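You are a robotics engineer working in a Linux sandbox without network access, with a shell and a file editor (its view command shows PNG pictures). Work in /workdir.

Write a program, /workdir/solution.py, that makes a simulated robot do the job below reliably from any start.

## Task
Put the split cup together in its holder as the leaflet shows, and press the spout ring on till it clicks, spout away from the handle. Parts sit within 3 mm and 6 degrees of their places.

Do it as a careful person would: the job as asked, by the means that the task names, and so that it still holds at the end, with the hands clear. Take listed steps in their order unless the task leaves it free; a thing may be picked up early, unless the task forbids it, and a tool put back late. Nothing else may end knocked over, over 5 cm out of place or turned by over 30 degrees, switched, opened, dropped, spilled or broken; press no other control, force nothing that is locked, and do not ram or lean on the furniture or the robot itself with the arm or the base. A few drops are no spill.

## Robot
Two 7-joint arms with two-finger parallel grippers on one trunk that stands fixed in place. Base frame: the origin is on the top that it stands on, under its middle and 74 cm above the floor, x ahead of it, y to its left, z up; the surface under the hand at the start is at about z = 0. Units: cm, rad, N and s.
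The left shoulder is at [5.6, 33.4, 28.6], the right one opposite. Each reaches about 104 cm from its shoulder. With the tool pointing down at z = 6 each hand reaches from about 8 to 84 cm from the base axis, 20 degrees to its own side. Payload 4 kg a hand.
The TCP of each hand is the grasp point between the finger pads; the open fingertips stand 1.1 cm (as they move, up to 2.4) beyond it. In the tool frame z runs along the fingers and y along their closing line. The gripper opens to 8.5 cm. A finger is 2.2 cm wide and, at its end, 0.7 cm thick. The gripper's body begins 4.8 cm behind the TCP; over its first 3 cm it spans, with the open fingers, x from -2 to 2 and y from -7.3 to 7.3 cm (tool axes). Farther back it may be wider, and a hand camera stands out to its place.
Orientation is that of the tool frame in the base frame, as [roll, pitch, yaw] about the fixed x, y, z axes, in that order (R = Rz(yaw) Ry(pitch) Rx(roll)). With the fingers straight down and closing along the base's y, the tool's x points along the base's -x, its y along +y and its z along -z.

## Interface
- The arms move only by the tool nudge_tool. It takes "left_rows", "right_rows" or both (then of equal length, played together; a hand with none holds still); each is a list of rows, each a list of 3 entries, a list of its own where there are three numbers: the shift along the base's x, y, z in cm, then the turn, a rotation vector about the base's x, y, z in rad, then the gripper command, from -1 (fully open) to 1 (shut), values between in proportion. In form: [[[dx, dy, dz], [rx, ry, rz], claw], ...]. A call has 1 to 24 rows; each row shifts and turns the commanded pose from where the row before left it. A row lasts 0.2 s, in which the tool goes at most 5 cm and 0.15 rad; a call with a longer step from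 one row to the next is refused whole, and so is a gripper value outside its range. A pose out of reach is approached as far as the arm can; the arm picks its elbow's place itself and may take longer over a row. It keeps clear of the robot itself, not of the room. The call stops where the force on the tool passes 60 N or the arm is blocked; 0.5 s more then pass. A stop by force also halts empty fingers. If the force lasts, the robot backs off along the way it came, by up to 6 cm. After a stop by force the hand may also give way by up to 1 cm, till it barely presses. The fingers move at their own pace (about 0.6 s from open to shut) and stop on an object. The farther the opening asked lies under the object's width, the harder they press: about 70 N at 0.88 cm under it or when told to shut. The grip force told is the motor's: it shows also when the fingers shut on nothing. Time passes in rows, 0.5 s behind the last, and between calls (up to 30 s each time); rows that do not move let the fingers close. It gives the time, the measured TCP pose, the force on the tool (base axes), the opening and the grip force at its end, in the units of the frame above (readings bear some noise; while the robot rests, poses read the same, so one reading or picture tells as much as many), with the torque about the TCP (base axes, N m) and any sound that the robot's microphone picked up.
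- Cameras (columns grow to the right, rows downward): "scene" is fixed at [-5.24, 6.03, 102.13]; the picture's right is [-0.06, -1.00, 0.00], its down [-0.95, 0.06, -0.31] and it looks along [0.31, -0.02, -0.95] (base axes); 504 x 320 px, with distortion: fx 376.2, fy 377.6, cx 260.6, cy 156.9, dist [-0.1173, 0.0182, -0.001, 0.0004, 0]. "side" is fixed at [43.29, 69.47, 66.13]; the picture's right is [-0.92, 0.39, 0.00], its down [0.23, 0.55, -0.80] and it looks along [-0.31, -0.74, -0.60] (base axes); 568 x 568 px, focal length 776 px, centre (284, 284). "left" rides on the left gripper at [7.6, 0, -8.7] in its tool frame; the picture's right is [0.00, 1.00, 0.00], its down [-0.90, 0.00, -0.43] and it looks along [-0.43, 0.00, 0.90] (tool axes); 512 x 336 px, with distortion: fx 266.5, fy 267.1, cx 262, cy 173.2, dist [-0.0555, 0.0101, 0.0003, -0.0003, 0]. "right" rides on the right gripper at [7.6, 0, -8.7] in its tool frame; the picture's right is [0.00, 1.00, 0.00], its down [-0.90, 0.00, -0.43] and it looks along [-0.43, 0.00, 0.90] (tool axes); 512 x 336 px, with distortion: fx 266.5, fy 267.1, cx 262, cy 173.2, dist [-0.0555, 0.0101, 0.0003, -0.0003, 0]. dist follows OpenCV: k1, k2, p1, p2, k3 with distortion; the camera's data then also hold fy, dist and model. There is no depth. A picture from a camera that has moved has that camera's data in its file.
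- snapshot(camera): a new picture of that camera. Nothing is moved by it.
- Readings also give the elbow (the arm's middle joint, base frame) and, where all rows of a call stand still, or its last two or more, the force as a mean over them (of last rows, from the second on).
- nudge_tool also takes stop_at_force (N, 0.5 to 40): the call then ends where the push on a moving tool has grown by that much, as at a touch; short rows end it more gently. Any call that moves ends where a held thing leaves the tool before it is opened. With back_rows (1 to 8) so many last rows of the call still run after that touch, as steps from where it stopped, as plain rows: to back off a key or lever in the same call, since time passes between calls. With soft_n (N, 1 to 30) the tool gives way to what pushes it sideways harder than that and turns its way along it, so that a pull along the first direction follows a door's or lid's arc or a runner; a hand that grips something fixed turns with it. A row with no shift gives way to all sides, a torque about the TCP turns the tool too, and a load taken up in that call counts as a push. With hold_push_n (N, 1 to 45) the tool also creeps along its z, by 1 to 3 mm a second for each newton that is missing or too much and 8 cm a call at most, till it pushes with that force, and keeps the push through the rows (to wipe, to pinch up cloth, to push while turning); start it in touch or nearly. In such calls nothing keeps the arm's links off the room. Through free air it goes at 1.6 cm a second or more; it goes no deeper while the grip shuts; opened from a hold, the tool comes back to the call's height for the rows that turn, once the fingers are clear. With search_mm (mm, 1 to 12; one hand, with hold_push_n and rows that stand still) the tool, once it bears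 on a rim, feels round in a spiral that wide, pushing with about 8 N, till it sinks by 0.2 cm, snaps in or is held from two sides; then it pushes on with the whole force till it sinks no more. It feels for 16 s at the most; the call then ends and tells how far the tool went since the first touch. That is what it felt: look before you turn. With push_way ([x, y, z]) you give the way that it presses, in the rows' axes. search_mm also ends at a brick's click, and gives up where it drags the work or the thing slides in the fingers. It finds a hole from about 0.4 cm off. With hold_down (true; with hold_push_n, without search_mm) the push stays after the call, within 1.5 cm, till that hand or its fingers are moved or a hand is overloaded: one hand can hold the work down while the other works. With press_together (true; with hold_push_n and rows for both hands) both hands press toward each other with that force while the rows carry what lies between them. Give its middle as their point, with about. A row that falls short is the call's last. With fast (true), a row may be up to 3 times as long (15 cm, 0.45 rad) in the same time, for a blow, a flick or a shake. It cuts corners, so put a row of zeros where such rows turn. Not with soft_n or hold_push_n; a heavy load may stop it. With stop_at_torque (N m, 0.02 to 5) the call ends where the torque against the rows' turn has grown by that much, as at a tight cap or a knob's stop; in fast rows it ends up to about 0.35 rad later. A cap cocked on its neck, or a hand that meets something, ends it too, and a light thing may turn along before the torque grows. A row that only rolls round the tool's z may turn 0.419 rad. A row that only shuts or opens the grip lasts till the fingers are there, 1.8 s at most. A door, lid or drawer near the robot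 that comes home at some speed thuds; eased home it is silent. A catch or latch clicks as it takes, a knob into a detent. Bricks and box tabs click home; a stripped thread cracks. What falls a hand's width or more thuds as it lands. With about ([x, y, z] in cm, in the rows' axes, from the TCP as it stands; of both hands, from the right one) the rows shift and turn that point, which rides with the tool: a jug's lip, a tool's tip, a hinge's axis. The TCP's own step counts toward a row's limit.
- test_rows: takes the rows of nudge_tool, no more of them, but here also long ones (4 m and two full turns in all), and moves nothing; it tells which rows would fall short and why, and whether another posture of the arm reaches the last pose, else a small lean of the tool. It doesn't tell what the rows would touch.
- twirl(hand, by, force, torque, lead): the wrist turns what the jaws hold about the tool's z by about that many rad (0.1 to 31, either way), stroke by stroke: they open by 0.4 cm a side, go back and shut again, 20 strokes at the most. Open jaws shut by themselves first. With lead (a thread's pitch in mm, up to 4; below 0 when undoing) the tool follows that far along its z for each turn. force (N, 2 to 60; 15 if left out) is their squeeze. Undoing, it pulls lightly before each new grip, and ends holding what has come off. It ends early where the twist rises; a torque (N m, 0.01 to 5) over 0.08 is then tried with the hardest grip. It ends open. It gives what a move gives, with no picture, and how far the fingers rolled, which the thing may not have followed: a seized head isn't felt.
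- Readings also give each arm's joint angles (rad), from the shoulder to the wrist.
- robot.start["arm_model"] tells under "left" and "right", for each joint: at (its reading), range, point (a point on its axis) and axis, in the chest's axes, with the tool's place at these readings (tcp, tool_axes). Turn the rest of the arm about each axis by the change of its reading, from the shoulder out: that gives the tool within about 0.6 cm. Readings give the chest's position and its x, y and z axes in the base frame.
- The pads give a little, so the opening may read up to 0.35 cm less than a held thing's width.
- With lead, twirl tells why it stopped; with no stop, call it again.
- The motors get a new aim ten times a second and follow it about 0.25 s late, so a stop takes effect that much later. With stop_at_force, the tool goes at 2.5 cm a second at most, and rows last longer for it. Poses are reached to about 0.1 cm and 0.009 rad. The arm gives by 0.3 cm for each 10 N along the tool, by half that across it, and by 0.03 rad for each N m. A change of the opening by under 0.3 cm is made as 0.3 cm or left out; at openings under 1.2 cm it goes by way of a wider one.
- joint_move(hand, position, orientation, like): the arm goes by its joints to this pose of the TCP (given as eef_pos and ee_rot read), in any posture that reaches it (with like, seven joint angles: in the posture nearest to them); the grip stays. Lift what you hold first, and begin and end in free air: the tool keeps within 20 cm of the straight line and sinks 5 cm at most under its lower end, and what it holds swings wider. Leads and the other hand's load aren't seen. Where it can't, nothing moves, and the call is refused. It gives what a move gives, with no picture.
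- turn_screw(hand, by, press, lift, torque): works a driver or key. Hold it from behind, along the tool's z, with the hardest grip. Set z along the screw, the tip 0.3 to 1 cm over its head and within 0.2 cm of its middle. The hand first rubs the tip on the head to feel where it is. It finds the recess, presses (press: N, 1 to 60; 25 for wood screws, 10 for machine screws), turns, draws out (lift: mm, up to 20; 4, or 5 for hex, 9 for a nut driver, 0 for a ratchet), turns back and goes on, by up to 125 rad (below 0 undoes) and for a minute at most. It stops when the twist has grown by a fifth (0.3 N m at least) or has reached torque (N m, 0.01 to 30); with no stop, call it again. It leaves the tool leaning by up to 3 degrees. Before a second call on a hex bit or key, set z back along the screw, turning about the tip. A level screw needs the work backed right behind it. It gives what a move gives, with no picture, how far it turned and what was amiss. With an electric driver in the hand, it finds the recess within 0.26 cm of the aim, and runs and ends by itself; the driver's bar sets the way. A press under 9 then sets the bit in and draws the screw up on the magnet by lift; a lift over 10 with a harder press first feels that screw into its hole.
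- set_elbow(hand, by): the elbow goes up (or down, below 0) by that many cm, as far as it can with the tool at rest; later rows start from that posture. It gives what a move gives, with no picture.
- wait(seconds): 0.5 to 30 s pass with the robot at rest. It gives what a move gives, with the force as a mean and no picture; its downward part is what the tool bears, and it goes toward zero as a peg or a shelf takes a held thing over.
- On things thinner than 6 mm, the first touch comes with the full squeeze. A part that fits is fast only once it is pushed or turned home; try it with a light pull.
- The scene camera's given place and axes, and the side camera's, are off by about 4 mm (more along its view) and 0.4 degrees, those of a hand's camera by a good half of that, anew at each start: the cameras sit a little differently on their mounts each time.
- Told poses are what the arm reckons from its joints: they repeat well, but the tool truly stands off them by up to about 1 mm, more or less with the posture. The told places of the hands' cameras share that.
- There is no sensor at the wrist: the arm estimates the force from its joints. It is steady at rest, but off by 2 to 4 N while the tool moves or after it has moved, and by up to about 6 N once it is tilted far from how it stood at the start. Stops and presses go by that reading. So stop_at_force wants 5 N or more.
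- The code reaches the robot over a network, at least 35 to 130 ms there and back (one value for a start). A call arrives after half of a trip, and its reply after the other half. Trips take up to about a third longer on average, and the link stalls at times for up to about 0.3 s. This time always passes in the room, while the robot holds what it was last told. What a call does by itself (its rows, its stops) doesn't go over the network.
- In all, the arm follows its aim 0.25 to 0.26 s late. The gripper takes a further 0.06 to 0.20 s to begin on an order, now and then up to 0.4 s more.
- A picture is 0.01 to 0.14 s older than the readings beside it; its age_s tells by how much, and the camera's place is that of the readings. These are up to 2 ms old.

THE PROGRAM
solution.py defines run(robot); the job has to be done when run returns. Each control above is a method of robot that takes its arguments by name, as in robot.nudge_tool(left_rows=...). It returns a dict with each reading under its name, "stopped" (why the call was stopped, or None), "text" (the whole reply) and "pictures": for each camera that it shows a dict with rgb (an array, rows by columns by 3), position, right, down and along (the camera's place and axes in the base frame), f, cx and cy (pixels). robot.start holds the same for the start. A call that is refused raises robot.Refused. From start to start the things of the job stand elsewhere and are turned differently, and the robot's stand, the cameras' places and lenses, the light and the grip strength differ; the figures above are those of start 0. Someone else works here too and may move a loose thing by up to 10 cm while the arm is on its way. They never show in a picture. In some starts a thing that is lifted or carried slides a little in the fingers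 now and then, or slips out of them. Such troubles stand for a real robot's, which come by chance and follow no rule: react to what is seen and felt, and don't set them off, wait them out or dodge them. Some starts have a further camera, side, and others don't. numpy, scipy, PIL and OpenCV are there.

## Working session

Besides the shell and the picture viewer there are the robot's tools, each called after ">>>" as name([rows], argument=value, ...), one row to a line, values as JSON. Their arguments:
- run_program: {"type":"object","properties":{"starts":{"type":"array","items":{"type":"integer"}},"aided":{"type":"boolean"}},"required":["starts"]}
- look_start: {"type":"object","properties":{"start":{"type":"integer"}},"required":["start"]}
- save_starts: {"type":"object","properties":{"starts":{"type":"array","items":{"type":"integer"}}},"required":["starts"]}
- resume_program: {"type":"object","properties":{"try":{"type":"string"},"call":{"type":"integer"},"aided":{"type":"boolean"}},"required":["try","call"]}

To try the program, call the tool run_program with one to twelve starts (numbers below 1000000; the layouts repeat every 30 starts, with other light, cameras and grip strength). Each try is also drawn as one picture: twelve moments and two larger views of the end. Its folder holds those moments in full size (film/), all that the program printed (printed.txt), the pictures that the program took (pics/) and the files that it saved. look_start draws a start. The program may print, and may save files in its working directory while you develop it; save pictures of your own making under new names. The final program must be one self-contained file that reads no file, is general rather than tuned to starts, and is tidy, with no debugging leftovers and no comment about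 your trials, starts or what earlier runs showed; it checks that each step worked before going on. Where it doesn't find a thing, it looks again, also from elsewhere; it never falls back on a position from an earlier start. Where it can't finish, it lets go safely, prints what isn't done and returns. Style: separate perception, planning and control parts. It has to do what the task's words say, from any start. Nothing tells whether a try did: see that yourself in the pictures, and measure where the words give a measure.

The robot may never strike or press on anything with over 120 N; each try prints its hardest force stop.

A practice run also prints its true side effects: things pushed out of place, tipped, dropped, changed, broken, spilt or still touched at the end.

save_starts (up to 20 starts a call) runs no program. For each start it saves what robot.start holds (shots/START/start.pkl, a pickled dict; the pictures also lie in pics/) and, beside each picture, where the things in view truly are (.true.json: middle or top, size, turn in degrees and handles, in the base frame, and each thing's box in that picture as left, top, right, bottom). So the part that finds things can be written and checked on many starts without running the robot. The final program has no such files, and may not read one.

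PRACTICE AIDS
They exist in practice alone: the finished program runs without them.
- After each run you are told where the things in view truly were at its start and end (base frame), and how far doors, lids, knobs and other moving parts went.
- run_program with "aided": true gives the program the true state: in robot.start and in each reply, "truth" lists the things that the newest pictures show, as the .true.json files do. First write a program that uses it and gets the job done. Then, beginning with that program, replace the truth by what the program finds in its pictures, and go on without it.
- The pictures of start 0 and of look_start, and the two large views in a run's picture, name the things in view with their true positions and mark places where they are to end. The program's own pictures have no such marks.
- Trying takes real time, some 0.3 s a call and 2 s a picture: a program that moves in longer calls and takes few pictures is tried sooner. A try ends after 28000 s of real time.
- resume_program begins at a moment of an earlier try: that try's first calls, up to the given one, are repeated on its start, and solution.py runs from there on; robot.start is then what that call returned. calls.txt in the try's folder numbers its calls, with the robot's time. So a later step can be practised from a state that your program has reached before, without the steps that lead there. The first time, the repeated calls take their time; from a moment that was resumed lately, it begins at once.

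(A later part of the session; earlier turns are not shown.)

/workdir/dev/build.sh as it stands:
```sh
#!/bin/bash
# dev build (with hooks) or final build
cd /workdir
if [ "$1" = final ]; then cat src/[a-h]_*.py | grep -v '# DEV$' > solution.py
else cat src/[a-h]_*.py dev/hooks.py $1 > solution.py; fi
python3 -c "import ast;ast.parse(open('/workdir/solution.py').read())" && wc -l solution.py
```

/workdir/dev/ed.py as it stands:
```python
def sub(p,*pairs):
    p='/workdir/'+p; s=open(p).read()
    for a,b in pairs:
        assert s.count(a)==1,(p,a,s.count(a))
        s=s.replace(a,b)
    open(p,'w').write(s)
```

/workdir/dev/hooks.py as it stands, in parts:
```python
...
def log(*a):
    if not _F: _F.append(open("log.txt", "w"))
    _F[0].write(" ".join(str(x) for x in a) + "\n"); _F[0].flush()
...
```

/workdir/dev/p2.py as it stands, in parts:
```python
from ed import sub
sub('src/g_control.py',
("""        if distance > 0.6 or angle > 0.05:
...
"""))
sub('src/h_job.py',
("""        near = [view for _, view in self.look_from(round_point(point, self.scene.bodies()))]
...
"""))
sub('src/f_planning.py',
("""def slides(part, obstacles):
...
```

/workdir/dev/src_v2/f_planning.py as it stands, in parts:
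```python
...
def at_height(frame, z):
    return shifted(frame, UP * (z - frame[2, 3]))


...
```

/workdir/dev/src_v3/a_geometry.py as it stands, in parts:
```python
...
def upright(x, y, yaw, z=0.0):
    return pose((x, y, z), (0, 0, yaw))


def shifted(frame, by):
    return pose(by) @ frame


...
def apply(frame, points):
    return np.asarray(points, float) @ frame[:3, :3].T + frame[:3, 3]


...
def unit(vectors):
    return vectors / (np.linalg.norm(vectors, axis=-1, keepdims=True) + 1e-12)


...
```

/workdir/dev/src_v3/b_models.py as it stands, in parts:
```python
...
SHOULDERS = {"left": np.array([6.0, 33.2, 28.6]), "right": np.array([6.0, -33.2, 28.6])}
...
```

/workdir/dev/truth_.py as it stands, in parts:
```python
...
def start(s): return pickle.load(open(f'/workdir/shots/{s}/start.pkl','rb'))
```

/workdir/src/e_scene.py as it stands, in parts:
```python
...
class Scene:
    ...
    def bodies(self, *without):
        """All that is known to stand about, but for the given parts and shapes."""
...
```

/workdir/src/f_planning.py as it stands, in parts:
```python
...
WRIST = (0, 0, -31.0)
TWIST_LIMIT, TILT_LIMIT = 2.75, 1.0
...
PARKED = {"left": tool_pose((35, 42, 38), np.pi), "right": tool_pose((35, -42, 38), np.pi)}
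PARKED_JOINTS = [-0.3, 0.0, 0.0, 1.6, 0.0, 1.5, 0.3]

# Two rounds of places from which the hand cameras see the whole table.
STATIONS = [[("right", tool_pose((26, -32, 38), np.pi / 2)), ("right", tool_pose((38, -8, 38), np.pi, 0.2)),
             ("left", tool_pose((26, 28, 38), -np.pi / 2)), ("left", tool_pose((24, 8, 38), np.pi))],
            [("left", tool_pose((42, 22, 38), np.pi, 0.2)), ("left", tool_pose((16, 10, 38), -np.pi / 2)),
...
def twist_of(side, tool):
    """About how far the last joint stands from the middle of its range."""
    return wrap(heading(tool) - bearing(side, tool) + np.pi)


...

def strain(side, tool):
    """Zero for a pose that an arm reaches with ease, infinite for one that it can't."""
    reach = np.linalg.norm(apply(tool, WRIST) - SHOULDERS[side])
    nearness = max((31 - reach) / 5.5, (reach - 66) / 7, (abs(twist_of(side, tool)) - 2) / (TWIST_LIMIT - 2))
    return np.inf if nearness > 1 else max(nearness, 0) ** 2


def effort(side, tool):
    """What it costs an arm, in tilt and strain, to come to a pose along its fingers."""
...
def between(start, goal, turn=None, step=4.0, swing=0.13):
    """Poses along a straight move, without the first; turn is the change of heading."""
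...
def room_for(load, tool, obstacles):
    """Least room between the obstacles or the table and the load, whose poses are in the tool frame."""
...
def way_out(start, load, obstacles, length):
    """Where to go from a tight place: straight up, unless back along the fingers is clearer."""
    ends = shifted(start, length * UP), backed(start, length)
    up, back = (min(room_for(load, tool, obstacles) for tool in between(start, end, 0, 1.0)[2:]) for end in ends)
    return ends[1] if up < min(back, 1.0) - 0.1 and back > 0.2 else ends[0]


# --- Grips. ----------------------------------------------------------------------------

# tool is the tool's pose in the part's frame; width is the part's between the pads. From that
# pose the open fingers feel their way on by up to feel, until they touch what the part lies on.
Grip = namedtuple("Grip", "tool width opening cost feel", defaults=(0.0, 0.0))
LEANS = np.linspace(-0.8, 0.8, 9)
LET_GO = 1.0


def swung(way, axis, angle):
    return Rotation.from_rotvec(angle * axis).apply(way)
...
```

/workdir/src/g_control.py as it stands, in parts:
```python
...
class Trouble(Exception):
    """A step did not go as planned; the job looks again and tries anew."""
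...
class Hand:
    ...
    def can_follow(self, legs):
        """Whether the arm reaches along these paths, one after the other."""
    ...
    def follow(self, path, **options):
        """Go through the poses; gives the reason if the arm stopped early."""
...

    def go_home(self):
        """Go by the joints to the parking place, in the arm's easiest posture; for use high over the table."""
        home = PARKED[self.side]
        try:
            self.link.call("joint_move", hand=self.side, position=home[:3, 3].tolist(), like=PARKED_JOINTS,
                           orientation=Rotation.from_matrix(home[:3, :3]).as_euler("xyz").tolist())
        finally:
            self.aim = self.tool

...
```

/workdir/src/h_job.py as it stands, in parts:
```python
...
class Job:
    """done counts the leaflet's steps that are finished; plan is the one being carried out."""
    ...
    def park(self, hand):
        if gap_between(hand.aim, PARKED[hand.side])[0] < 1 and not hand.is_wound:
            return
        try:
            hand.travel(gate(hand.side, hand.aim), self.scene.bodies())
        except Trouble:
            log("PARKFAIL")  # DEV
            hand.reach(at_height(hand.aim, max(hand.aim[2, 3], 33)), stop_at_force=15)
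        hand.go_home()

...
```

```bash
cd /workdir; cp -r src dev/src_v4; cat > /tmp/ed1.py <<'EOF'
from ed import sub
sub('src/f_planning.py',
('''def strain(side, tool):
    """Zero for a pose that an arm reaches with ease, infinite for one that it can't."""
    reach = np.linalg.norm(apply(tool, WRIST) - SHOULDERS[side])
    nearness = max((31 - reach) / 5.5, (reach - 66) / 7, (abs(twist_of(side, tool)) - 2) / (TWIST_LIMIT - 2))
''','''def strain(side, tool):
    """Zero for a pose that an arm reaches with ease, infinite for one that it can't."""
    wrist = apply(tool, WRIST)
    reach = np.linalg.norm(wrist - SHOULDERS[side])
    apart = np.linalg.norm(POSTS[side] - wrist[:2], axis=1).min()
    nearness = max((31 - reach) / 5.5, (reach - 66) / 7, (23 - apart) / 6,
                   (abs(twist_of(side, tool)) - 2) / (TWIST_LIMIT - 2))
'''),
('''PARKED_JOINTS = [-0.3, 0.0, 0.0, 1.6, 0.0, 1.5, 0.3]
''','''PARKED_JOINTS = [-0.3, 0.0, 0.0, 1.6, 0.0, 1.5, 0.3]

# For each arm, where the upper arm and the hand of the other one stand upright while that waits.
POSTS = {side: np.array([SHOULDERS[other][:2], PARKED[other][:2, 3]]) for side, other in zip(PARKED, reversed(PARKED))}
'''),
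('''    return ends[1] if up < min(back, 1.0) - 0.1 and back > 0.2 else ends[0]
''','''    return ends[1] if up < min(back, 1.0) - 0.1 and back > 0.2 else ends[0]


def climbs(side, start, load, obstacles):
    """Short straight paths out of a place from which no route leads: the steepest first, then those homeward."""
    ways = unit(np.array([way for way in product((-1, 0, 1), (-1, 0, 1), (0, 1)) if any(way)], float))
    homeward = unit(PARKED[side][:3, 3] - start[:3, 3])
    least = min(room_for(load, start, obstacles), 1.0) - 0.3
    for way in sorted(ways, key=lambda way: -(2 * way[2] + way @ homeward)):
        path = between(start, shifted(start, 8 * way), 0, 1.0)
        if all(room_for(load, tool, obstacles) > least for tool in path):
            yield path
'''))
sub('src/g_control.py',
('''    def go_home(self):
''','''    def climb(self, obstacles):
        """Get high over the table in short moves, each in a direction that the arm can go."""
        for _ in range(10):
            if self.aim[2, 3] > 32:
                return
            paths = climbs(self.side, self.aim, self.load, obstacles)
            self.follow(next((path for path in paths if self.can_follow([path])), []), stop_at_force=15)
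        raise Trouble(f"the {self.side} hand is hemmed in")

    def go_home(self):
'''))
sub('src/h_job.py',
('''            hand.reach(at_height(hand.aim, max(hand.aim[2, 3], 33)), stop_at_force=15)
''','''            hand.climb(self.scene.bodies())
'''))
EOF
PYTHONPATH=dev python3 /tmp/ed1.py; dev/build.sh; head -12 dev/t7.py; cd dev; (python3 t9.py $(seq 0 14) > /tmp/a.txt & python3 t9.py $(seq 15 29) > /tmp/b.txt; wait); cat /tmp/a.txt /tmp/b.txt
```

```text
2083 solution.py
from p0 import *
def vec(T): return np.concatenate([T[:3, 3], np.degrees(Rotation.from_matrix(T[:3, :3]).as_rotvec())]).round(2)
def tr(s):
    out={'div':[]}
    for t in TR.truth(s):
        c=t['centre']; a=np.radians(t['yaw']); n=t['name']
        if 'leaflet' in n: out['leaflet']=upright(c[0],c[1],a+np.pi/2)@pose((-9.65,0,0))
        elif 'split' in n: out['cup']=upright(c[0],c[1]+0.6,0)
        elif 'rack' in n: out['rack']=upright(c[0],c[1],a+np.pi/2)
        elif 'handle' in n: out['handle']=upright(c[0],c[1],a)
        elif 'ring' in n: out['ring']=upright(c[0],c[1],a)@pose((0,0.8,0))
        else: out['div'].append(({'wide':'yellow','medium':'pink','narrow':'blue'}[n.split()[0]],upright(c[0],c[1],a,0.6)))
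0 l0.0/t0.0,0.0/w2.4 r0.0/t0.0,0.0/w2.4 l0.0/t0.0,0.0/w2.4 r0.0/t0.0,0.0/w2.4 r0.1/t0.0,0.0/w2.4 r0.1/t0.0,0.0/w1.4 l0.5/t0.2,0.2/w0.4 0.4
1 l0.0/t0.0,0.0/w2.4 l0.0/t0.0,0.0/w2.4 l0.1/t0.0,0.0/w2.4 l0.3/t0.2,0.2/w2.4 l0.2/t0.2,0.2/w2.4 l2.7/t0.2,0.2/w1.4 l0.5/t0.2,0.2/w0.4 0.4
2 r0.2/t0.2,0.2/w2.4 r0.2/t0.2,0.2/w2.4 r0.7/t0.2,0.2/w2.4 r0.7/t0.4,0.4/w2.4 r1.1/t0.4,0.4/w2.4 Sr2.4/t0.4,0.4/w4.4[ 36 -30   2]>r0.0/t0.0,0.0/w1.4 l0.4/t0.0,0.0/w0.4 3.4
3 l0.0/t0.0,0.0/w2.4 l0.0/t0.0,0.0/w2.4 l0.0/t0.0,0.0/w2.4 l0.0/t0.0,0.0/w2.4 l0.0/t0.0,0.0/w2.4 l0.0/t0.0,0.0/w1.4 l0.3/t0.0,0.0/w0.4 0.2
4 r0.1/t0.0,0.0/w2.4 l0.0/t0.0,0.0/w2.4 r0.1/t0.0,0.0/w2.4 r0.2/t0.2,0.2/w2.4 r0.2/t0.2,0.2/w2.4 r2.6/t0.2,0.2/w1.4 r0.2/t0.0,0.0/w0.4 0.3
5 l0.2/t0.2,0.2/w2.4 l0.0/t0.0,0.0/w2.4 l0.2/t0.2,0.2/w2.4 r0.5/t0.2,0.2/w2.4 l0.4/t0.2,0.2/w2.4 l2.1/t0.0,0.0/w1.4 l0.4/t0.2,0.2/w0.4 0.4
6 l0.2/t0.2,0.2/w2.4 l0.4/t0.0,0.0/w2.4 l0.6/t0.2,0.2/w2.4 l0.7/t0.4,0.4/w2.4 l1.3/t0.4,0.4/w2.4 l0.0/t0.0,0.0/w1.4 r0.4/t0.0,0.0/w0.4 0.2
7 l0.0/t0.0,0.0/w2.4 l0.0/t0.0,0.0/w2.4 l0.0/t0.0,0.0/w2.4 l0.2/t0.2,0.2/w2.4 l0.1/t0.0,0.0/w2.4 r0.0/t0.0,0.0/w1.4 r0.7/t0.2,0.2/w0.4 0.2
8 r0.0/t0.0,0.0/w2.4 r0.0/t0.0,0.0/w2.4 r0.2/t0.2,0.2/w2.4 r0.2/t0.2,0.2/w2.4 r0.2/t0.2,0.2/w2.4 l0.0/t0.0,0.0/w1.4 l0.4/t0.2,0.2/w0.4 0.2
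9 l0.3/t0.2,0.2/w2.4 l0.6/t0.0,0.0/w2.4 l0.6/t0.4,0.4/w2.4 l0.9/t0.4,0.4/w2.4 l1.5/t0.6,0.6/w2.4 l0.0/t0.0,0.0/w1.4 l0.4/t0.2,0.2/w0.4 0.2
10 l0.0/t0.0,0.0/w2.4 l0.0/t0.0,0.0/w2.4 l0.0/t0.0,0.0/w2.4 r0.0/t0.0,0.0/w2.4 r0.0/t0.0,0.0/w2.4 l0.0/t0.0,0.0/w1.4 l0.2/t0.0,0.0/w0.4 0.2
11 l0.2/t0.2,0.2/w2.4 l0.0/t0.0,0.0/w2.4 l0.2/t0.2,0.2/w2.4 l0.6/t0.4,0.4/w2.4 l0.7/t0.4,0.4/w2.4 l2.2/t0.2,0.2/w1.4 r0.2/t0.0,0.0/w0.4 0.3
12 l0.2/t0.2,0.2/w2.4 l0.4/t0.0,0.0/w2.4 l0.6/t0.2,0.2/w2.4 l0.7/t0.4,0.4/w2.4 l1.3/t0.4,0.4/w2.4 l3.6/t0.2,0.2/w1.4 l0.2/t0.0,0.0/w0.4 0.3
13 l0.2/t0.2,0.2/w2.4 r0.2/t0.2,0.2/w2.4 l0.3/t0.2,0.2/w2.4 l0.6/t0.4,0.4/w2.4 r0.8/t0.4,0.4/w2.4 Sr0.0/t0.0,0.0/w4.4[ 52 -30   2]>r0.0/t0.0,0.0/w1.4 l0.2/t0.0,0.0/w0.4 3.0
14 l0.0/t0.0,0.0/w2.4 l0.0/t0.0,0.0/w2.4 l0.0/t0.0,0.0/w2.4 r0.0/t0.0,0.0/w2.4 r0.0/t0.0,0.0/w2.4 r0.0/t0.0,0.0/w1.4 l0.4/t0.2,0.2/w0.4 0.2
15 l0.2/t0.2,0.2/w2.4 l0.5/t0.0,0.0/w2.4 l0.6/t0.4,0.4/w2.4 l0.8/t0.4,0.4/w2.4 r1.4/t0.2,0.2/w2.4 l1.0/t0.4,0.4/w1.4 r0.2/t0.0,0.0/w0.4 0.7
16 r0.0/t0.0,0.0/w2.4 r0.0/t0.0,0.0/w2.4 l0.0/t0.0,0.0/w2.4 r0.1/t0.0,0.0/w2.4 r0.2/t0.2,0.2/w2.4 l0.5/t0.0,0.0/w1.4 r0.9/t0.2,0.2/w0.4 0.2
17 l0.2/t0.2,0.2/w2.4 l0.3/t0.0,0.0/w2.4 r0.4/t0.0,0.0/w2.4 r0.5/t0.2,0.2/w2.4 l0.7/t0.4,0.4/w2.4 l0.2/t0.0,0.0/w1.4 r0.2/t0.0,0.0/w0.4 0.2
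18 l0.0/t0.0,0.0/w2.4 l0.0/t0.0,0.0/w2.4 l0.0/t0.0,0.0/w2.4 l0.2/t0.2,0.2/w2.4 l0.1/t0.0,0.0/w2.4 l1.8/t0.0,0.0/w1.4 r0.3/t0.0,0.0/w0.4 0.5
19 l0.0/t0.0,0.0/w2.4 l0.0/t0.0,0.0/w2.4 l0.0/t0.0,0.0/w2.4 l0.2/t0.2,0.2/w2.4 l0.0/t0.0,0.0/w2.4 r0.0/t0.0,0.0/w1.4 r0.2/t0.0,0.0/w0.4 0.3
20 l0.2/t0.2,0.2/w2.4 l0.0/t0.0,0.0/w2.4 l0.2/t0.2,0.2/w2.4 r0.6/t0.0,0.0/w2.4 l0.7/t0.4,0.4/w2.4 r0.3/t0.0,0.0/w1.4 r0.2/t0.0,0.0/w0.4 0.3
21 l0.2/t0.2,0.2/w2.4 l0.2/t0.0,0.0/w2.4 l0.4/t0.2,0.2/w2.4 l0.6/t0.4,0.4/w2.4 l1.0/t0.4,0.4/w2.4 r0.0/t0.0,0.0/w1.4 r0.3/t0.0,0.0/w0.4 0.2
22 r0.1/t0.0,0.0/w2.4 r0.0/t0.0,0.0/w2.4 l0.0/t0.0,0.0/w2.4 r0.0/t0.0,0.0/w2.4 r0.0/t0.0,0.0/w2.4 l0.2/t0.2,0.2/w1.4 r0.2/t0.0,0.0/w0.4 0.3
23 l0.0/t0.0,0.0/w2.4 l0.0/t0.0,0.0/w2.4 l0.2/t0.2,0.2/w2.4 l0.3/t0.2,0.2/w2.4 l0.2/t0.2,0.2/w2.4 l0.2/t0.2,0.2/w1.4 r0.3/t0.0,0.0/w0.4 0.2
24 l0.0/t0.0,0.0/w2.4 r0.0/t0.0,0.0/w2.4 l0.0/t0.0,0.0/w2.4 r0.0/t0.0,0.0/w2.4 r0.2/t0.2,0.2/w2.4 l0.0/t0.0,0.0/w1.4 r0.3/t0.0,0.0/w0.4 0.2
25 l0.0/t0.0,0.0/w2.4 l0.0/t0.0,0.0/w2.4 l0.0/t0.0,0.0/w2.4 r0.0/t0.0,0.0/w2.4 r0.1/t0.0,0.0/w2.4 l0.0/t0.0,0.0/w1.4 l0.3/t0.0,0.0/w0.4 0.2
26 r0.2/t0.2,0.2/w2.4 r0.1/t0.0,0.0/w2.4 r0.2/t0.2,0.2/w2.4 r0.5/t0.2,0.2/w2.4 r0.6/t0.4,0.4/w2.4 l0.0/t0.0,0.0/w1.4 r0.4/t0.0,0.0/w0.4 0.3
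27 l0.2/t0.2,0.2/w2.4 l0.1/t0.0,0.0/w2.4 l0.3/t0.2,0.2/w2.4 l0.6/t0.4,0.4/w2.4 r0.7/t0.2,0.2/w2.4 r0.0/t0.0,0.0/w1.4 l0.9/t0.0,0.0/w0.4 0.3
28 r0.0/t0.0,0.0/w2.4 r0.0/t0.0,0.0/w2.4 r0.1/t0.0,0.0/w2.4 r0.2/t0.2,0.2/w2.4 r0.2/t0.2,0.2/w2.4 l0.6/t0.4,0.4/w1.4 r0.4/t0.2,0.2/w0.4 0.3
29 l0.0/t0.0,0.0/w2.4 r0.0/t0.0,0.0/w2.4 l0.0/t0.0,0.0/w2.4 r0.0/t0.0,0.0/w2.4 r0.0/t0.0,0.0/w2.4 r0.6/t0.4,0.4/w1.4 r0.2/t0.0,0.0/w0.4 0.2
```

```bash
cd /workdir; grep -h "^PLAN" runs/0[12]*/log.txt | grep divider | grep "grip 2.4 4.2 0.0" | grep -o "tilt [0-9.]* [0-9.]*" | sort | uniq -c; grep -v " test " runs/025_start96/log.txt | awk '/#173/{f=1} f{print; n++} n>14{exit}' | cut -c1-300; cat dev/e10.py | head -40
```

```text
    102 tilt 0.0 0.0
     48 tilt 0.01 0.0
      1 tilt 0.02 0.0
      1 tilt 0.12 0.2
      2 tilt 0.19 0.2
     10 tilt 0.2 0.2
      1 tilt 0.21 0.2
   #173 t282.8 right n13 d[ 0.  0. 10.] g1.00  -> [17.17, 28.81, 16.7] [-3.136, -0.017, 0.061] F[1.0, -1.7, -1.0] T[0.28, 0.01, -0.07] w2.41 q[1.1, 1.0, -0.7, 0.9, 0.6, 1.4, -1.6] e[21, -2, 53] ['right hand out of reach, approached as far as the arm can: row 9 (row 9: the arm would meet the other ar
TROUBLE the right hand was stopped: out of reach
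   #174 t283.6 right n13 d[ 0.  0. 10.] g1.00  -> [17.17, 28.82, 16.71] [-3.136, -0.017, 0.061] F[1.0, -1.7, -1.1] T[0.28, 0.0, -0.07] w2.41 q[1.1, 1.0, -0.7, 0.9, 0.6, 1.4, -1.6] e[21, -2, 53] ['right hand out of reach, approached as far as the arm can: row 1 (row 1: the arm would meet the other ar
   #235 t298.1 right n24 d[ 0.    0.   -7.16] g1.00 {'stop_at_force': 7} -> [17.2, 28.87, 10.76] [-3.138, -0.017, 0.061] F[-0.8, -2.7, -0.7] T[0.14, -0.07, 0.16] w2.41 q[1.1, 1.0, -0.7, 1.0, 0.6, 1.3, -1.7] e[22, -1, 51] ["stopped in row 23 (right hand): the force on the tool changed by as much as w
   #236 t299.1 right n1 d[0. 0. 0.] g0.20  -> [17.2, 28.87, 10.75] [-3.138, -0.017, 0.061] F[0.0, -1.5, -1.1] T[0.23, -0.14, 0.03] w3.47 q[1.1, 1.0, -0.6, 1.0, 0.6, 1.3, -1.7] e[21, -1, 51] 
   #237 t300.7 right n5 d[-0.1  -0.03  6.  ] g0.20  -> [17.08, 28.81, 15.4] [-3.138, -0.017, 0.061] F[1.6, -2.0, -1.9] T[0.41, 0.29, 0.21] w3.47 q[1.2, 1.0, -0.7, 1.0, 0.6, 1.4, -1.6] e[21, -2, 53] ['right hand out of reach, approached as far as the arm can: row 5 (row 5: the arm would meet the othe
   #238 t301.9 right n1 d[0. 0. 0.] g-1.00  -> [17.07, 28.81, 15.37] [-3.138, -0.017, 0.061] F[1.7, -2.1, -1.9] T[0.42, 0.3, 0.22] w8.47 q[1.2, 1.0, -0.7, 1.0, 0.6, 1.4, -1.6] e[21, -2, 53] 
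PARKFAIL
   #255 t304.2 right n6 d[ 0.   0.  17.6] g-1.00 {'stop_at_force': 15} -> [17.08, 28.81, 15.38] [-3.138, -0.017, 0.061] F[1.7, -2.1, -1.9] T[0.41, 0.29, 0.21] w8.47 q[1.2, 1.0, -0.7, 1.0, 0.6, 1.4, -1.6] e[21, -2, 53] ['right hand out of reach, approached as far as the arm can: row 1 (row 1: the arm
PARKFAIL
   #260 t305.4 right n6 d[ 0.    0.   17.62] g-1.00 {'stop_at_force': 15} -> [17.08, 28.81, 15.38] [-3.138, -0.017, 0.061] F[1.7, -2.1, -1.9] T[0.42, 0.28, 0.22] w8.47 q[1.2, 1.0, -0.7, 1.0, 0.6, 1.4, -1.6] e[21, -2, 53] ['right hand out of reach, approached as far as the arm can: row 1 (row 1: the 
LOOKS 0 of 4
PARKFAIL
   #265 t306.6 right n6 d[ 0.    0.   17.62] g-1.00 {'stop_at_force': 15} -> [17.08, 28.81, 15.38] [-3.138, -0.017, 0.061] F[1.6, -2.1, -1.8] T[0.42, 0.28, 0.22] w8.47 q[1.2, 1.0, -0.7, 1.0, 0.6, 1.4, -1.6] e[21, -2, 53] ['right hand out of reach, approached as far as the arm can: row 1 (row 1: the 
PARKFAIL
def _scene(robot, job):
    sc = job.scene
    for t in robot.start['truth']['things'] if isinstance(robot.start['truth'], dict) else robot.start['truth']:
        c = t['centre']; a = np.radians(t['yaw']); n = t['name']
        if 'leaflet' in n: sc.leaflet = upright(c[0], c[1], a + np.pi / 2) @ pose((-9.65, 0, 0))
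        elif 'split' in n: sc.cup = upright(c[0], c[1] + 0.6, 0)
def run(robot):
    job = Job(robot); _scene(robot, job); sc = job.scene
    r = np.random.default_rng(int(robot.start['pictures']['scene']['rgb'].sum()))
    for hand in job.hands.values(): hand.move(at_height(hand.aim, 38))
    for hand in job.hands.values(): job.park(hand)
    for n in range(70):
        k = r.random()
        if k < 0.2: sts = STATIONS[r.integers(2)]
        elif k < 0.5: sts = round_point(np.array([r.uniform(10, 45), r.uniform(-35, 35), 0]), sc.bodies())
        else:
            side = ['left', 'right'][r.integers(2)]; sts = []
            while len(sts) < 2:
                t = tool_pose((r.uniform(10, 45), r.uniform(-35, 35), r.uniform(16, 24)), r.uniform(-4, 4), r.choice([0, 0, 0.4, -0.4, 0.8, -0.8]))
                if effort(side, t) < 2.5 and room_for(empty_hand(8.5), t, sc.bodies()) > 2: sts.append((side, t))
        for side, t in sts:
            try:
                job.take(side).travel(t, sc.bodies())
            except Trouble as e: log("TROUBLE", e)
```

```bash
cd /workdir; grep -h "^PLAN" runs/0[012]*/log.txt | grep divider | grep -o "grip 2.4 [0-9.]* .*tilt [0-9.]* [0-9.]*" | sort | uniq -c; cat > /tmp/ed2.py <<'EOF'
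from ed import sub
sub('src/f_planning.py',
('''no route leads: the steepest first, then those homeward."""''','''no route leads, those upward and homeward first."""'''))
EOF
PYTHONPATH=dev python3 /tmp/ed2.py
cat > dev/e12.py <<'EOF'
def run(robot):
    job = Job(robot); sc = job.scene
    sc.cup = upright(25, 5, 0); sc.rack = upright(23.6, 29.35, 0.06)
    log("bodies", len(sc.bodies()))
    hand = job.hands["right"]
    job.park(hand)
    log("END", hand.aim[:3, 3])
EOF
dev/build.sh dev/e12.py; cat src/e_scene.py
```

```text
    102 grip 2.4 4.2 0.0 tilt 0.0 0.0
     48 grip 2.4 4.2 0.0 tilt 0.01 0.0
      1 grip 2.4 4.2 0.0 tilt 0.02 0.0
      1 grip 2.4 4.2 0.0 tilt 0.12 0.2
      2 grip 2.4 4.2 0.0 tilt 0.19 0.2
     10 grip 2.4 4.2 0.0 tilt 0.2 0.2
      1 grip 2.4 4.2 0.0 tilt 0.21 0.2
      3 grip 2.4 4.2 0.8 tilt 0.0 0.0
      1 grip 2.4 4.2 0.8 tilt 0.28 0.0
      1 grip 2.4 4.2 0.9 tilt 0.1 0.4
      1 grip 2.4 4.2 1.1 tilt 0.69 0.87
      9 grip 2.4 4.2 1.1 tilt 0.7 0.87
      6 grip 2.4 4.2 1.2 tilt 0.8 0.77
      1 grip 2.4 4.2 1.4 tilt 0.21 0.67
      1 grip 2.4 4.2 1.4 tilt 0.9 0.67
2090 solution.py


# --- What is known about the table. ----------------------------------------------------

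# How far the cup may seem to shift and turn between views, and a part in the tool's axes.
CUP_PLAY = (0.08, 0.08, 0.08, 0.002, 0.002, 0.004)
GRIP_PLAY = (0.2, 0.08, 0.5, 0.02, 0.06, 0.05)

# Ways in which a part may have moved in the fingers: how far down, and round the closing line.
SLIDES = [(0, 0), (0.7, 0), (1.4, 0), (0, 0.12), (0, -0.12), (0, 0.25), (0, -0.25)]


@dataclass(eq=False)
class Part:
    """play tells how the part stands; where is None while it is in a hand or has not been found."""
    kind: Kind
    play: tuple
    where: np.ndarray = None
    placed: bool = False

    def lose(self):
        self.where, self.play, self.placed = None, ASKEW, False


class Scene:
    def __init__(self):
        self.leaflet = self.cup = self.rack = None
        self.parts = [Part(kind, IN_RACK if kind in DIVIDERS else ON_TABLE) for kind, _ in STEPS]

    def bodies(self, *without):
        """All that is known to stand about, but for the given parts and shapes."""
        things = [Body(LEAFLET, self.leaflet), Body(HOLDER, self.cup, "wood"), Body(CUP, self.cup),
                  Body(RACK, self.rack, "wood")]
        if self.leaflet is not None:
            things.append(Body(WALL, pose(apply(self.leaflet, LEAFLET.corners)[:, 0].max() * X)))
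        things += [Body(part.kind.shape, part.where, part.kind.colour)
                   for part in self.parts if part not in without]
        return ROBOT + [body for body in things if body.frame is not None and body.shape not in without]

    def loose(self, kind=None):
        return [part for part in self.parts if not part.placed and kind in (None, part.kind)]

    def find_parts(self, views):
        """Find the rack, the dividers in it and the parts that rest on the table; others count as lost."""
        rack = find_rack(views, self.bodies(RACK, *self.loose()))
        self.rack = self.rack if rack is None else rack
        for kind in DIVIDERS if self.rack is not None else []:
            parts = sorted(self.loose(kind), key=lambda part: part.play is not IN_RACK)
            for part, (merit, frame) in zip(parts, find_racked(views, self.rack, kind) if parts else []):
                if merit > (0.12 if part.play is IN_RACK else 0.45):
                    part.where, part.play = frame, IN_RACK
                elif part.play is IN_RACK:
                    part.lose()
        for part in reversed(self.loose()):
            if part.play is not IN_RACK:
                merit, part.where = self._search(part, views) if part.play is ON_TABLE else (0, None)
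                if merit < 0.3:
                    part.lose()

    def _search(self, part, views, near=None):
        """Look for a part that rests as it did, but may have been shifted and turned."""
        kind = part.kind
        rest = np.eye(4) if part.where is None else shifted(part.where, part.where[:3, 3] * (-1, -1, 0))
        found = find_resting(views, kind.shape, kind.colour, turned(rest), self.bodies(part), near)
        return fit_part(kind, views, found[0][1], ON_TABLE, self.bodies(part)) if found else (0.0, None)

    def find_lost(self, part, views, point, goal=None):
        """Look for a part at its goal, then near a point, lying any way round; False if it is not there."""
        kind, others = part.kind, self.bodies(part)
        fits = [] if goal is None else [(*fit_part(kind, views, goal, IN_CUP, others), ASKEW)]
        if fits: log("ATGOAL", round(float(fits[0][0]), 2), vec(inverse(goal) @ fits[0][1]))  # DEV
        if not fits or fits[0][0] < 0.55:
            frame = find_fallen(views, kind, point, others)
            rest = settled(kind, frame)
            frame, play = (frame, ASKEW) if rest is None else (rest, ON_TABLE)
            fits.append((*fit_part(kind, views, frame, play, others), play))
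        merit, frame, play = max(fits, key=lambda fit: fit[0])
        log("FOUND", kind.name, round(float(merit), 2), vec(frame), "flat" if play is ON_TABLE else "askew")  # DEV
        if merit > 0.4:
            part.where, part.play = frame, play
        return merit > 0.4

    def follow_part(self, part, view, search):
        """Bring a part's pose up to date from a close view; False if it is not seen there."""
        fits = [fit_part(part.kind, [view], part.where, part.play, self.bodies(part))]
        if search and part.play is ON_TABLE and fits[0][0] < 0.6:
            fits.append(self._search(part, [view], part.where[:3, 3]))
        merit, frame = max(fits, key=lambda pair: pair[0])
        log("FOLLOW", part.kind.name, [round(float(m), 2) for m, _ in fits], vec(frame), "was", vec(part.where))  # DEV
        if merit > 0.33:
            part.where = frame
        return merit > 0.33

    def sight_held(self, view, cup, kind, held, opening):
        """One view of a held part over the cup: the cup's pose, the part's pose in the tool, whether
        the holder stands where it should, and whether the part was seen."""
        pivot = pose((0, 0, fingertip(opening) - 0.6))
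        others = self.bodies(HOLDER) + [Body(kind.shape, view.tool @ held)]
        rim_others = [body for body in others if body.shape is not CUP]
        models = [Outline(HOLDER, "wood", others), Rim(rim_others),
                  Outline(kind.shape, kind.colour, self.bodies(CUP))]

        def place(x):
            moved = cup @ pose(x[:3], x[3:6])
            slid = view.tool @ pivot @ pose(x[6:9], x[9:]) @ inverse(pivot) @ held
            return [(moved, view.camera), (moved, view.camera), (slid, view.camera)]

        fit = None
        for slide, swing in SLIDES:
            start = np.concatenate([np.zeros(6), -slide * view.tool[2, :3], swing * Y])
            other = Fit([(model, view) for model in models], place, CUP_PLAY + GRIP_PLAY, start=start)
            if fit is None or other.support[2] > fit.support[2] + 0.03:
                fit = other
            if fit.support[2] > 0.8:
                break
        log("AIM", vec(inverse(fit.places[0][0]) @ fit.places[2][0]), "x", fit.x, fit.support.round(2), fit.count, slide, swing)  # DEV
        in_place = fit.expected[0] < 40 or fit.support[:2].max() > 0.3
        return fit.places[0][0], inverse(view.tool) @ fit.places[2][0], in_place, fit.support[2] > 0.33

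    def sight_ring(self, ring, view, frame):
        """How far the ring lies beside this pose on the cup, or None if it is not seen there."""
        merit, seen = fit_part(RING, [view], frame, IN_CUP, self.bodies(ring, CUP))
        log("RING", round(merit, 2), vec(inverse(frame) @ seen))  # DEV
        return np.clip(seen[:3, 3] - frame[:3, 3], -0.25, 0.25) * (1, 1, 0) if merit > 0.33 else None

    def sight_placed(self, part, view, frame):
        """Whether the view shows a part at this pose on the cup."""
        others = self.bodies(part, CUP) + [Body(CUP_WALL, self.cup)]
        share = view.shows(Body(part.kind.shape, frame, part.kind.colour), others)
        log("PLACED", part.kind.name, round(share, 2))  # DEV
        return share > 0.55
```

>>> resume_program(try="025_start96", call=238)

```text
start 96: the program ran to its end; ended at 320 s after 12 calls; force stops 0; side effects: none; picture: runs/026_start96/film.png
truly, at the start (base frame, cm): medium divider middle [23.6, 29.3, 5.4], turned -176.0 degrees; narrow divider middle [17.2, 28.9, 5.4], turned -176.0 degrees; wide divider middle [26.8, 29.5, 5.4], turned -176.0 degrees; medium divider middle [29.9, 29.7, 5.4], turned -176.0 degrees; narrow divider middle [20.4, 29.1, 5.4], turned -176.0 degrees; cup handle middle [24.0, -11.0, 2.4], turned -96.0 degrees; spout ring middle [29.2, -28.6, 1.2], turned -133.0 degrees; cup leaflet middle [50.1, -6.4, 13.3], turned -92.0 degrees; split cup middle [25.0, 4.4, 4.6], turned -180.0 degrees; divider rack middle [23.6, 29.3, 1.3], turned -86.0 degrees
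truly, at the end (base frame, cm): medium divider middle [26.5, 5.0, 5.8], turned -180.0 degrees; narrow divider middle [17.2, 28.9, 5.4], turned -176.0 degrees; wide divider middle [25.0, 5.0, 5.8], turned 0.0 degrees; medium divider middle [23.5, 4.9, 5.8], turned 0.0 degrees; narrow divider middle [20.4, 29.1, 5.4], turned -176.0 degrees; cup handle middle [24.0, -11.0, 2.4], turned -96.0 degrees; spout ring middle [29.2, -28.6, 1.2], turned -133.0 degrees; divider rack middle [23.6, 29.3, 1.3], turned -86.0 degrees
```

```bash
cd /workdir; cut -c1-260 runs/026_start96/log.txt; dev/build.sh
```

```text
bodies 6
   #1 test right hand would fall short: row 1, 2, 3, 4, 5, 6 (row 1: the arm would meet the other arm; short by 3.8 cm and 0.0 rad; another posture of the arm reaches the last pose)
   #2 test right hand would fall short: row 1, 2, 3, 4, 5, 6, 7 (row 1: the arm would meet the other arm; short by 3.8 cm and 0.0 rad; another posture of the arm reaches the last pose)
   #3 test right hand would fall short: row 1, 2, 3, 4, 5 (row 1: the arm would meet the other arm; short by 3.3 cm and 0.0 rad; another posture of the arm reaches the last pose)
   #4 test right hand would fall short: row 1, 2, 3, 4, 5 (row 1: the arm would meet the other arm; short by 7.7 cm and 0.0 rad; another posture of the arm reaches the last pose)
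PARKFAIL
   #5 test right hand would fall short: row 1, 2, 3, 4, 5, 6, 7, 8 (row 1: the arm would meet the other arm; short by 1.0 cm and 0.0 rad; another posture of the arm reaches the last pose)
   #7 t306.2 right n8 d[ 0.   -5.66  5.66] g-0.99 {'stop_at_force': 15} -> [17.1, 23.13, 21.07] [-3.138, -0.018, 0.061] F[0.2, -2.0, -2.0] T[0.24, -0.14, -0.14] w8.47 q[1.1, 0.8, -0.7, 1.2, 0.5, 1.4, -1.6] e[21, -7, 58] 
   #9 t310.1 right n8 d[ 0.   -5.66  5.66] g-0.99 {'stop_at_force': 15} -> [17.09, 17.39, 26.75] [-3.138, -0.018, 0.061] F[1.4, -0.5, -0.1] T[-0.1, 0.19, 0.24] w8.47 q[1.0, 0.6, -0.7, 1.3, 0.4, 1.4, -1.6] e[20, -14, 63] 
   #11 t314.0 right n8 d[ 0.   -5.66  5.66] g-0.99 {'stop_at_force': 15} -> [17.05, 11.74, 32.47] [-3.138, -0.018, 0.061] F[1.4, 0.5, -2.7] T[-0.27, 0.07, -0.02] w8.47 q[0.8, 0.5, -0.8, 1.3, 0.4, 1.5, -1.6] e[19, -20, 66] 
   #12 t320.1 right JOINTMOVE -> [35.0, -42.09, 38.04] [-3.138, 0.0, 0.003] q[-0.3, -0.0, -0.0, 1.6, -0.0, 1.5, 0.3] e[5, -33, 71] []
END [ 35.   -42.09  38.04]
2083 solution.py
```

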